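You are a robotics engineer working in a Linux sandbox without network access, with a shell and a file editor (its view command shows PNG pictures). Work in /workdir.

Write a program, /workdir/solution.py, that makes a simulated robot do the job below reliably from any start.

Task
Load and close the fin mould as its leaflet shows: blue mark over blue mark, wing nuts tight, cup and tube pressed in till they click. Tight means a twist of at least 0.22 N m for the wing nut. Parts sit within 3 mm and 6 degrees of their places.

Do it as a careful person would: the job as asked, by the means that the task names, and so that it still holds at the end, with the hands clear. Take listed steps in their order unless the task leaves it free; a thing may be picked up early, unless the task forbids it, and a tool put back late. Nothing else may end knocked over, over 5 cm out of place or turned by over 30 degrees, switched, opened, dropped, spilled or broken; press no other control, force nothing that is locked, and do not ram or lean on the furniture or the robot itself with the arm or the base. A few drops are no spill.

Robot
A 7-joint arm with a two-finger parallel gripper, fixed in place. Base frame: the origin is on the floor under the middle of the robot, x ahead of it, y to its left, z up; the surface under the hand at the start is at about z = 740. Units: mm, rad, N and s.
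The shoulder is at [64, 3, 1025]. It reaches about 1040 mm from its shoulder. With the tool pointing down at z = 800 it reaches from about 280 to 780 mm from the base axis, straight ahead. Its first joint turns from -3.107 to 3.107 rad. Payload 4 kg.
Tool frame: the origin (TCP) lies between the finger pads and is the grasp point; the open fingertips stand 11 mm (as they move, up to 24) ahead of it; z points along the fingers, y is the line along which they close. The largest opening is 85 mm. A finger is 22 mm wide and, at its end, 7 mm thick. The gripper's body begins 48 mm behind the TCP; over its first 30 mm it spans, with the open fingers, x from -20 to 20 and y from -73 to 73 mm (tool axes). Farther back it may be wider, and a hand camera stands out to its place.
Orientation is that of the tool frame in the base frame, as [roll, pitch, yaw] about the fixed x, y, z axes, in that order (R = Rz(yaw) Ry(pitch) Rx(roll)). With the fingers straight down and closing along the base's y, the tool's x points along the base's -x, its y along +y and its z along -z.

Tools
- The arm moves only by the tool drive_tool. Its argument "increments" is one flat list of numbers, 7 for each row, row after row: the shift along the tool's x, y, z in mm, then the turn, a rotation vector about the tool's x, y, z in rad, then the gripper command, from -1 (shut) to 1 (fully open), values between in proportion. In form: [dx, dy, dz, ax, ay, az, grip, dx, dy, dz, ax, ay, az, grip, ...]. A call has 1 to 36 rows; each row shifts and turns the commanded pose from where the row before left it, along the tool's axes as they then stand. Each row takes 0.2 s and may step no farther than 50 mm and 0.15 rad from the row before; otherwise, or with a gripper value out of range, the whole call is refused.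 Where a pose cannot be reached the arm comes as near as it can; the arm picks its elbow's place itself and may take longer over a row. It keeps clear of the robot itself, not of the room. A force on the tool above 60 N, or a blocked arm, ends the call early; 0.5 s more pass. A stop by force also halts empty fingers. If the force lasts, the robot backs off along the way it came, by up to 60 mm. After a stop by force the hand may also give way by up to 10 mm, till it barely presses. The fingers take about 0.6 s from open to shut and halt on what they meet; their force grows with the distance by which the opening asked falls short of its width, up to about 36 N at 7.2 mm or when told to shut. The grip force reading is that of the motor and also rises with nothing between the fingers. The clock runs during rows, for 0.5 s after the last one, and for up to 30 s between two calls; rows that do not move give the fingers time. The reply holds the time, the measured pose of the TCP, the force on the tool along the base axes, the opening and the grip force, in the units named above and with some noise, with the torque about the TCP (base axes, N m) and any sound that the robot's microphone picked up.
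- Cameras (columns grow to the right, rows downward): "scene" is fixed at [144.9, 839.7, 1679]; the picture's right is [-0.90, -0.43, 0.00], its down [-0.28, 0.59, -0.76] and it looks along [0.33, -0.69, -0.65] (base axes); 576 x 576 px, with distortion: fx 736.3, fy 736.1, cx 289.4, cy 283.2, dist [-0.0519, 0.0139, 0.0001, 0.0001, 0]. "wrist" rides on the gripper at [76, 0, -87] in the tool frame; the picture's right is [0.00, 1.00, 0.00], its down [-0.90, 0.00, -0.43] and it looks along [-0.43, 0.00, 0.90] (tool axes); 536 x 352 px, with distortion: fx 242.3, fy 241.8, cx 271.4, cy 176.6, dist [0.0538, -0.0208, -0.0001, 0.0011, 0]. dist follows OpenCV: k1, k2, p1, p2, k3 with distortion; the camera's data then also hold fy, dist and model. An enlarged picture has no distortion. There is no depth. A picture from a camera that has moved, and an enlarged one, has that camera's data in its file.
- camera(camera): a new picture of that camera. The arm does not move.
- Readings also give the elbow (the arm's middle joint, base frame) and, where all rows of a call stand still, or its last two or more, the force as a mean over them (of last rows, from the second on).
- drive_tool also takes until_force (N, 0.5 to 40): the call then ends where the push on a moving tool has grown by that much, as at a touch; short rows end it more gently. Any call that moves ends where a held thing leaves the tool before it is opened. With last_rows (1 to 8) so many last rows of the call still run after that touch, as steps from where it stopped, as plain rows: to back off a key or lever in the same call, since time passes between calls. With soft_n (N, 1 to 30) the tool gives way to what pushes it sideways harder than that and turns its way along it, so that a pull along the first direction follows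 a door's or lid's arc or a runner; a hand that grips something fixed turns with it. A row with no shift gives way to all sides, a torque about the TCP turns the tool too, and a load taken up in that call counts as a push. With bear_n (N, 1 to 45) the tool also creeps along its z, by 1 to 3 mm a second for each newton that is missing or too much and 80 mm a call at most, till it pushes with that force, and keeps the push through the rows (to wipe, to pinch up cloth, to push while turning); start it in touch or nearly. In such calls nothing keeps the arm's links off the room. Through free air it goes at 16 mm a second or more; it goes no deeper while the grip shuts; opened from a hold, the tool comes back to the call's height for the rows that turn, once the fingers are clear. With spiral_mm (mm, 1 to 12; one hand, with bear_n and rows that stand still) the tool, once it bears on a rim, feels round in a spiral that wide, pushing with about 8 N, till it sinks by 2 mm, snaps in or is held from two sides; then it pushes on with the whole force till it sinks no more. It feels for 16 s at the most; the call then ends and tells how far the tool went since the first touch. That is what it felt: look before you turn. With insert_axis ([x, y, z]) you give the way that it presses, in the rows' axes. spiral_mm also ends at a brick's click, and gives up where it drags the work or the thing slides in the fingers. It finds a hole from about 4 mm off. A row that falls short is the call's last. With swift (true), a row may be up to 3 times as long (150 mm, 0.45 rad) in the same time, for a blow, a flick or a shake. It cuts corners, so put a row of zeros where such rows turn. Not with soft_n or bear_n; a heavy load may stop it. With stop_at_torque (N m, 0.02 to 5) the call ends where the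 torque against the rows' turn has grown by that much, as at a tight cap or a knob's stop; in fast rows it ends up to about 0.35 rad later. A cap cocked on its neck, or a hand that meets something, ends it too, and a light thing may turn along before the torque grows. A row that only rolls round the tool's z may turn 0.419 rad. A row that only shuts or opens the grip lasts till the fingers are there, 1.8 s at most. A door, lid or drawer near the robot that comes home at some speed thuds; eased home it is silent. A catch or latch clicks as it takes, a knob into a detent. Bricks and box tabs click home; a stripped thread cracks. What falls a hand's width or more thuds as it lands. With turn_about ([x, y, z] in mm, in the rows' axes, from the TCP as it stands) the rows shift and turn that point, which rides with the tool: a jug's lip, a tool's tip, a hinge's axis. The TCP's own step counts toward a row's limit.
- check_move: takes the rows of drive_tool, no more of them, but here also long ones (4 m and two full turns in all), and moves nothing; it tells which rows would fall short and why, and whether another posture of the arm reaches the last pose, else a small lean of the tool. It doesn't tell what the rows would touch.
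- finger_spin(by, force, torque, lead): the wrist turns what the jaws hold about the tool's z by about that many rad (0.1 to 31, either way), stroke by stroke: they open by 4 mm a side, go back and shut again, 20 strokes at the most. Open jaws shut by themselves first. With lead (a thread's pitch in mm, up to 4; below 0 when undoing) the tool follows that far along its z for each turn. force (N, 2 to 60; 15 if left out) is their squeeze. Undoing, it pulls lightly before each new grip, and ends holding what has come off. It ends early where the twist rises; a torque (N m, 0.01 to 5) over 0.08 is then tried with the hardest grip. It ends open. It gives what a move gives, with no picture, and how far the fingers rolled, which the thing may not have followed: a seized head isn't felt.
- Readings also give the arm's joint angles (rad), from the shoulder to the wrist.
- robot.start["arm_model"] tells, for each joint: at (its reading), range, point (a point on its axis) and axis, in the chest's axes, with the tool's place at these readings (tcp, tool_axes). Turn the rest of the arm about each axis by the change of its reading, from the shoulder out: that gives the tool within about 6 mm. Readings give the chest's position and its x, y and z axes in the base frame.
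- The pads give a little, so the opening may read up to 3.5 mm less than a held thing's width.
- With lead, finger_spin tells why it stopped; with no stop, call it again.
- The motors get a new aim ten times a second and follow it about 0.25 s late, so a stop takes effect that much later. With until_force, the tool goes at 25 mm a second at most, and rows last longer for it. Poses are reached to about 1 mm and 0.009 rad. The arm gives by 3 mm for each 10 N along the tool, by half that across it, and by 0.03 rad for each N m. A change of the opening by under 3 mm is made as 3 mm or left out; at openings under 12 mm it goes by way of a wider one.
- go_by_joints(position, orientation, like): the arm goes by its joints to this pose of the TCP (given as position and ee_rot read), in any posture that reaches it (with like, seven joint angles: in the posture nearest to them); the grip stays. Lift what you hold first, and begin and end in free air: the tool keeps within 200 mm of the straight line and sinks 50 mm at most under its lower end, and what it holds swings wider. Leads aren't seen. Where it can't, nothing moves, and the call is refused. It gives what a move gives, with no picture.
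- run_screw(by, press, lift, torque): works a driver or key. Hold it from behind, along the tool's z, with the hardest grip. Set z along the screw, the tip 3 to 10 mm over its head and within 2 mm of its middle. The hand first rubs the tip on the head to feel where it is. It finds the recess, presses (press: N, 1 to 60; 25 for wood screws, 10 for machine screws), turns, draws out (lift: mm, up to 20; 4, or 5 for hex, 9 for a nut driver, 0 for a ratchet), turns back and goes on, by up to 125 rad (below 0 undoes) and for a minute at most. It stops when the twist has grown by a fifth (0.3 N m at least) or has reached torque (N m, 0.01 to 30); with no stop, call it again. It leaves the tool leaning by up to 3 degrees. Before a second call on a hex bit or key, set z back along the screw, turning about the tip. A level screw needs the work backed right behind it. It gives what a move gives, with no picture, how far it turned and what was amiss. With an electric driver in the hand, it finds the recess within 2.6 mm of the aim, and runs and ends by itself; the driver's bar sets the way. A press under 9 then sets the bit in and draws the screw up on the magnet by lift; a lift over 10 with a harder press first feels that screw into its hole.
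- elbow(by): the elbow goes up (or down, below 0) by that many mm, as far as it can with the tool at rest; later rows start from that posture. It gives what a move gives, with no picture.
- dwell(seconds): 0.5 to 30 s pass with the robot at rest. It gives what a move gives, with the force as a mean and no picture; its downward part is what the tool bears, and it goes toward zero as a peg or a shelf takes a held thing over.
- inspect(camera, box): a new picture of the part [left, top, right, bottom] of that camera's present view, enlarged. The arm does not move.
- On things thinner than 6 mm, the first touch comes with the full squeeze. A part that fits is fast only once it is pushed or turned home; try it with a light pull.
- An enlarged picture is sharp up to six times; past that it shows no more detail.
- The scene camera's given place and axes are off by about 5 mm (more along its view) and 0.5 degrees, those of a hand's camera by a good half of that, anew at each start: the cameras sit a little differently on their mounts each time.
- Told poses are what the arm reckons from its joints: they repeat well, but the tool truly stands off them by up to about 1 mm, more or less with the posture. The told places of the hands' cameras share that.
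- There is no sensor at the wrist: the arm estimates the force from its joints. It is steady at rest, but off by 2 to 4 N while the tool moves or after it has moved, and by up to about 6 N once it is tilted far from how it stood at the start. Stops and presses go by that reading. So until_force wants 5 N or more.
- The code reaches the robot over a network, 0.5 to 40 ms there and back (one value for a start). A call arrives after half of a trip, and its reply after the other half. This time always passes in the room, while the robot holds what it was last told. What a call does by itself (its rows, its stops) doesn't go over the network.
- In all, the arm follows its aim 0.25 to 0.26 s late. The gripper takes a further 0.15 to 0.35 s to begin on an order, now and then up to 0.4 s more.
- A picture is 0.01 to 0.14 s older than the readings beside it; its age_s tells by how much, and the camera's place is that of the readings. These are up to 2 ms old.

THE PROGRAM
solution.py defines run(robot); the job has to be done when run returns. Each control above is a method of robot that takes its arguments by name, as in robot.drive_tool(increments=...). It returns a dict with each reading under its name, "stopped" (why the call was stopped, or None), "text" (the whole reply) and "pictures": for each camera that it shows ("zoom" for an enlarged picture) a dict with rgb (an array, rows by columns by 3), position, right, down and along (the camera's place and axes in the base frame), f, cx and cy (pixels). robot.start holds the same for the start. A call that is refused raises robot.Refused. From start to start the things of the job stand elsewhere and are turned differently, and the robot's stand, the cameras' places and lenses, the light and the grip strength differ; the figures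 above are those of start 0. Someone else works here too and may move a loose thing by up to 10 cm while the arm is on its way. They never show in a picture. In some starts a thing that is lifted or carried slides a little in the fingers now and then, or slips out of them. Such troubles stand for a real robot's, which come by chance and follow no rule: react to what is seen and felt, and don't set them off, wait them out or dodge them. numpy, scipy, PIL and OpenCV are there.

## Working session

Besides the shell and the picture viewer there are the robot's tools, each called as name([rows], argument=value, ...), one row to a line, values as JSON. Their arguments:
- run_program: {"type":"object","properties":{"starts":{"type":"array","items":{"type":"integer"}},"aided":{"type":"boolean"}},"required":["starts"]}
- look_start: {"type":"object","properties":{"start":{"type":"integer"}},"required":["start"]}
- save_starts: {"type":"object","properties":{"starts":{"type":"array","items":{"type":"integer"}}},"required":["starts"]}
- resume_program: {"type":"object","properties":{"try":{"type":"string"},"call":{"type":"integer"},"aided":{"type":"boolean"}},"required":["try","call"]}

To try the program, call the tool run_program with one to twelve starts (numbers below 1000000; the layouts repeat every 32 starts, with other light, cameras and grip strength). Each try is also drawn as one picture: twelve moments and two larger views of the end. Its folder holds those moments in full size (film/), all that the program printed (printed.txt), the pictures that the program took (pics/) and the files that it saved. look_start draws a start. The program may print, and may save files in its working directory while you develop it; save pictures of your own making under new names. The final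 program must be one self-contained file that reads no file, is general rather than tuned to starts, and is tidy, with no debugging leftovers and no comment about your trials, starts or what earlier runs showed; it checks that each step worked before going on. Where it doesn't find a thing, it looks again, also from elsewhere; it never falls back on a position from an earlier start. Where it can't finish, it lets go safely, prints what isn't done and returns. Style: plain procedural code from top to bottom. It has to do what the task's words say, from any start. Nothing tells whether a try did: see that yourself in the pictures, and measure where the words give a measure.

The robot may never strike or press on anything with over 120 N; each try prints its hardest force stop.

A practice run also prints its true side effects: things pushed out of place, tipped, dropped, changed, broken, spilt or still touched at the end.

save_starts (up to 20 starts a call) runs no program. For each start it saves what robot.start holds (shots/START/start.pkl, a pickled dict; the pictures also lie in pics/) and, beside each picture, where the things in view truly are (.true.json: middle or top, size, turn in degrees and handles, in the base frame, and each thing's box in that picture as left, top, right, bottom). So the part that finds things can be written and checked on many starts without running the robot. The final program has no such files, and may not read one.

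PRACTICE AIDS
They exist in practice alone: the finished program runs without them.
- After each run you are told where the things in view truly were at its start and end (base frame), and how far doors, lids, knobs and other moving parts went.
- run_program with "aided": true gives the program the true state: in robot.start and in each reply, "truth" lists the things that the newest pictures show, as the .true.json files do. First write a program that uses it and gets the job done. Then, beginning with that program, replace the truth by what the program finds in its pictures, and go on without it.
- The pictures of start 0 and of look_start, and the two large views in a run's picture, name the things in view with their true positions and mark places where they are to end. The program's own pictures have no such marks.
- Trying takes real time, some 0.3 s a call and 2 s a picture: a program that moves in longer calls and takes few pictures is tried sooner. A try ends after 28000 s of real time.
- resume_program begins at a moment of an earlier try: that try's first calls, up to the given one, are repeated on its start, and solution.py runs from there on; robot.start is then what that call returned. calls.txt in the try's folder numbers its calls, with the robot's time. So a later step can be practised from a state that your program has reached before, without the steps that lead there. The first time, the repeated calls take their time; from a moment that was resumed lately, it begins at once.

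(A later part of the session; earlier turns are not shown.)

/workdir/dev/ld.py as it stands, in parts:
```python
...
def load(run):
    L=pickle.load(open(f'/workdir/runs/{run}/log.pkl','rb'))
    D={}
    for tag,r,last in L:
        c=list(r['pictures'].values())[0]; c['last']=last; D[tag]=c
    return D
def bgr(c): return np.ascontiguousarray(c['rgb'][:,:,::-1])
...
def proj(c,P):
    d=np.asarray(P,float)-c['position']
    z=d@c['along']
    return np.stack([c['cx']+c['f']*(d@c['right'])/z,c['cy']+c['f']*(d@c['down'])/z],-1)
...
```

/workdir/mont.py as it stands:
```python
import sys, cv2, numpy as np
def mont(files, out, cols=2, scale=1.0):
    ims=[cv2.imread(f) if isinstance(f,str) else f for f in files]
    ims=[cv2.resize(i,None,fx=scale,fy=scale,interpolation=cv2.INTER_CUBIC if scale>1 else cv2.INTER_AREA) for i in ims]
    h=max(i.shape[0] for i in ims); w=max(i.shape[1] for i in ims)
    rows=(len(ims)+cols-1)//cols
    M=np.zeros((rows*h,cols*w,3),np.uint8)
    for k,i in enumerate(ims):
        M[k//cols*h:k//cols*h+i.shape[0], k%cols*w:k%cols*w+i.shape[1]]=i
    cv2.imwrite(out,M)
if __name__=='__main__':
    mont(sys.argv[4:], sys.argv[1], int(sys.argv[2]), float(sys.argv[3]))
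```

View /workdir/v/sv1.png

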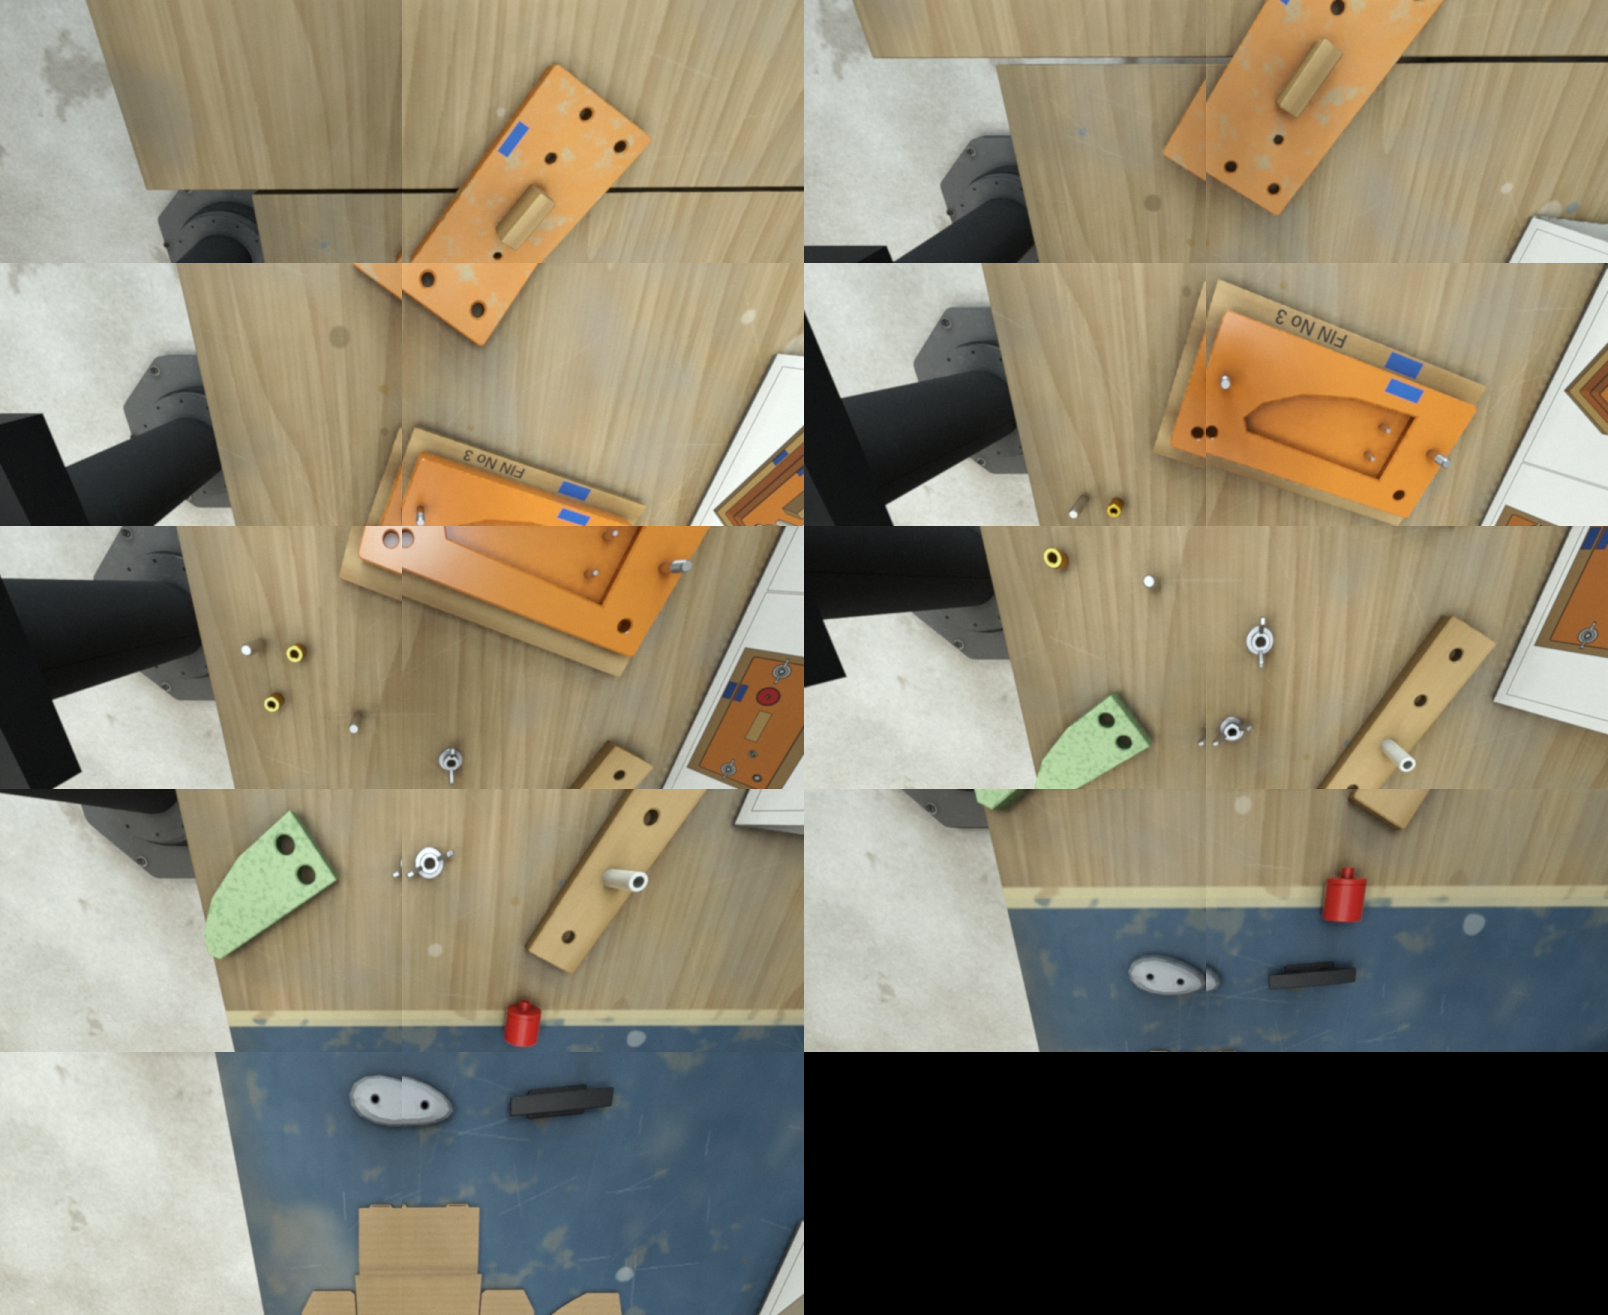

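```bash
cd /workdir && cat > dev/v2.py <<'E'
from ld import *
import pickle
def mosaic(D,z=750,s=0.9):
    x0,x1,y0,y1=230,900,-520,620
    X,Y=np.meshgrid(np.arange(x0,x1,1/s),np.arange(y1,y0,-1/s))
    P=np.stack([X,Y,X*0+z],-1)
    best=np.full(X.shape,1e9); out=np.zeros(X.shape+(3,),np.uint8)
    for t,c in D.items():
        if not t.startswith('sv'): continue
        u=proj(c,P).astype(np.float32)
        ok=(u[...,0]>1)&(u[...,0]<534)&(u[...,1]>1)&(u[...,1]<349)
        d=np.abs(Y-c['position'][1])
        m=ok&(d<best); best[m]=d[m]
        out[m]=cv2.remap(bgr(c),u[...,0],u[...,1],cv2.INTER_LINEAR)[m]
    return out
ims=[mosaic(load(f'012_start{s}')) for s in (3,4,6,9,14,1)]
mont(ims[:3],'/workdir/v/m1.png',3); mont(ims[3:],'/workdir/v/m2.png',3)
E
cd dev && python3 v2.py
```

```text
(no output)
```

View /workdir/v/m1.png

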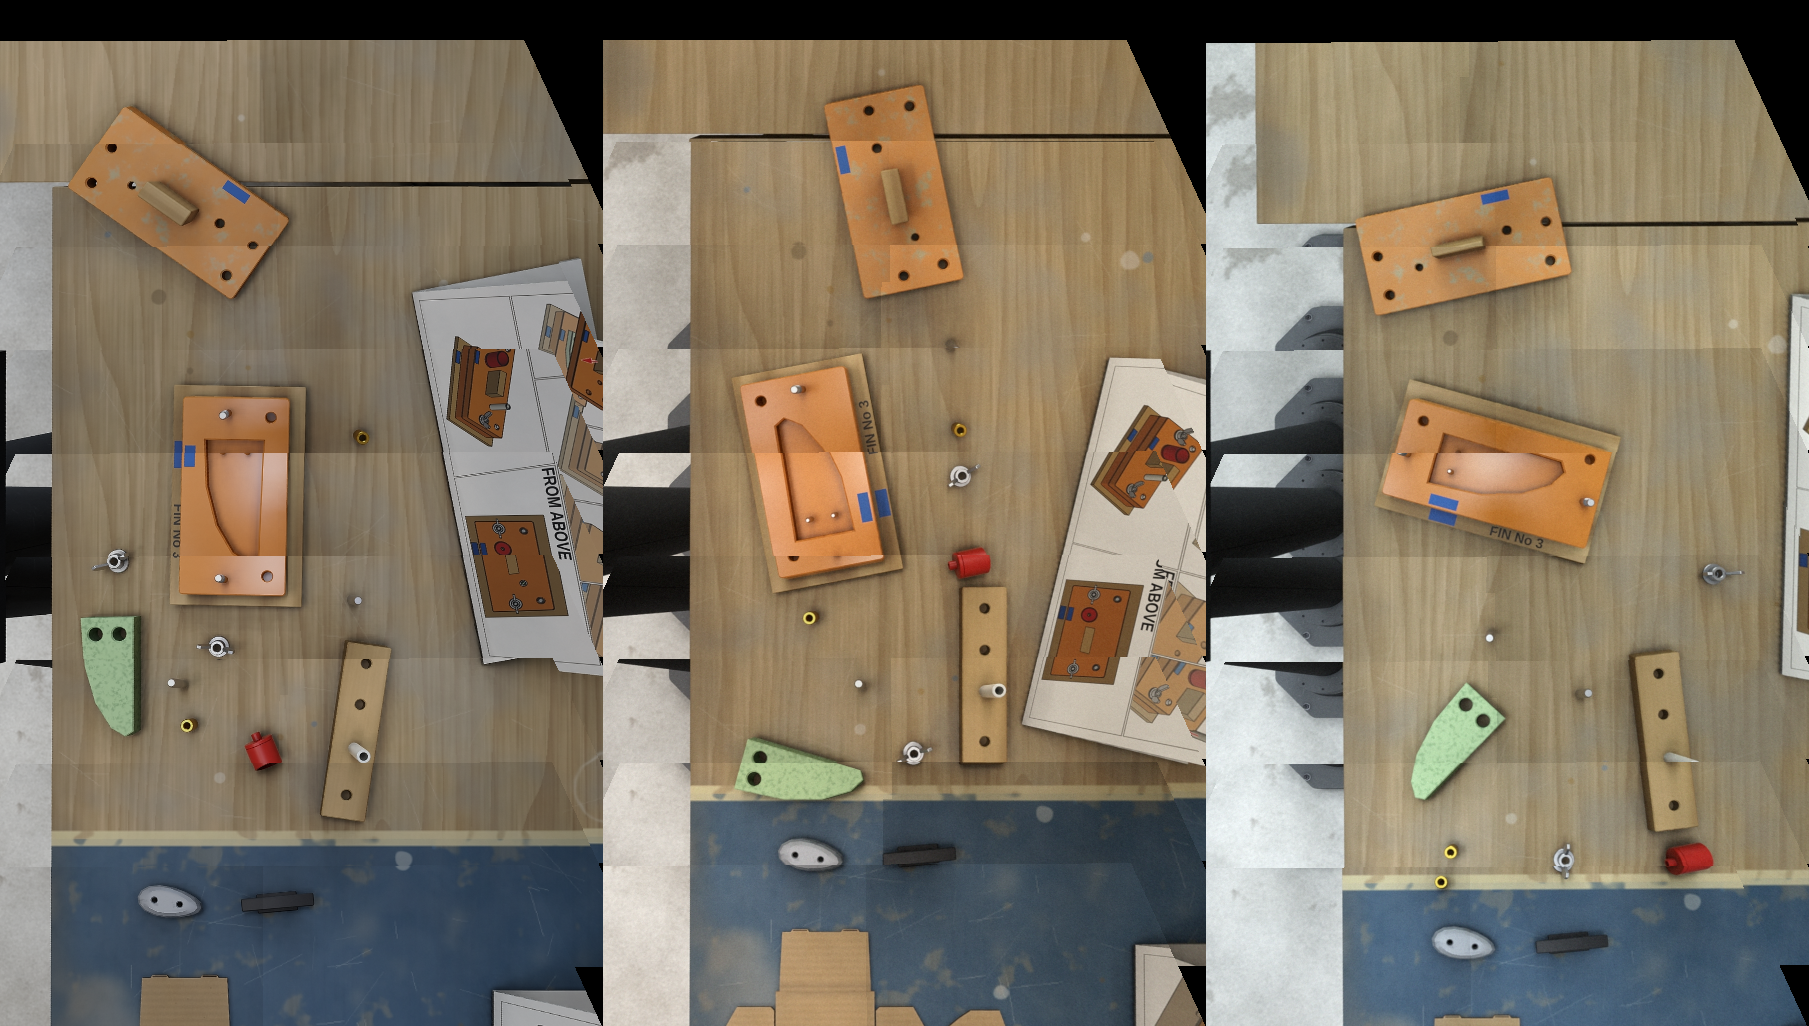

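View /workdir/v/m2.png

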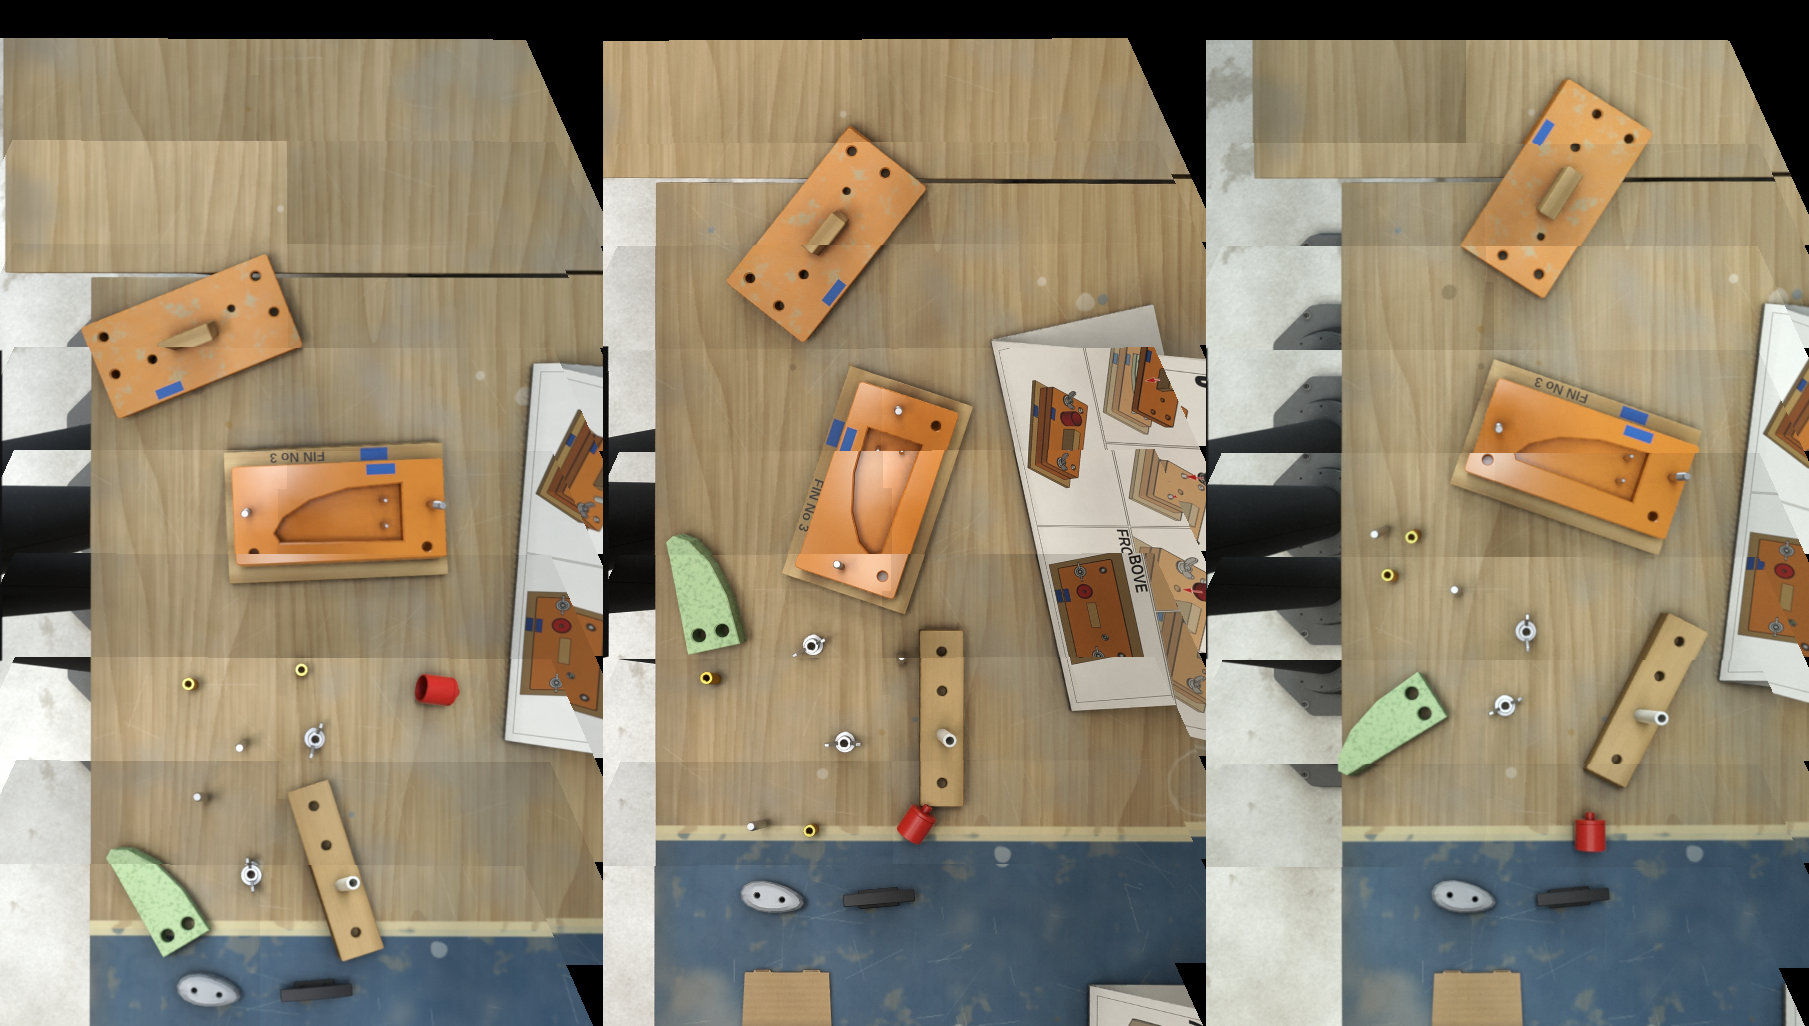

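```bash
cd /workdir && cat > dev/v3.py <<'E'
from ld import *
import pickle
R={s:load(f'012_start{s}') for s in (1,3,4,6,9,14)}
def crop(c): return bgr(c)[:, 268-130:268+130][45:305]
for n in ('dowel','bush','nut'):
    ims=[crop(c) for D in R.values() for t,c in D.items() if t.startswith(n)]
    mont(ims,f'/workdir/v/c_{n}.png',8,0.85)
ims=[crop(c) for n in ('cup','tube') for D in R.values() for t,c in D.items() if t.startswith(n)]
mont(ims,f'/workdir/v/c_ct.png',8,0.85)
mont(['/workdir/v/c_dowel.png','/workdir/v/c_bush.png'],'/workdir/v/m1.png',1)
mont(['/workdir/v/c_nut.png','/workdir/v/c_ct.png'],'/workdir/v/m2.png',1)
E
cd dev && python3 v3.py
```

```text
(no output)
```

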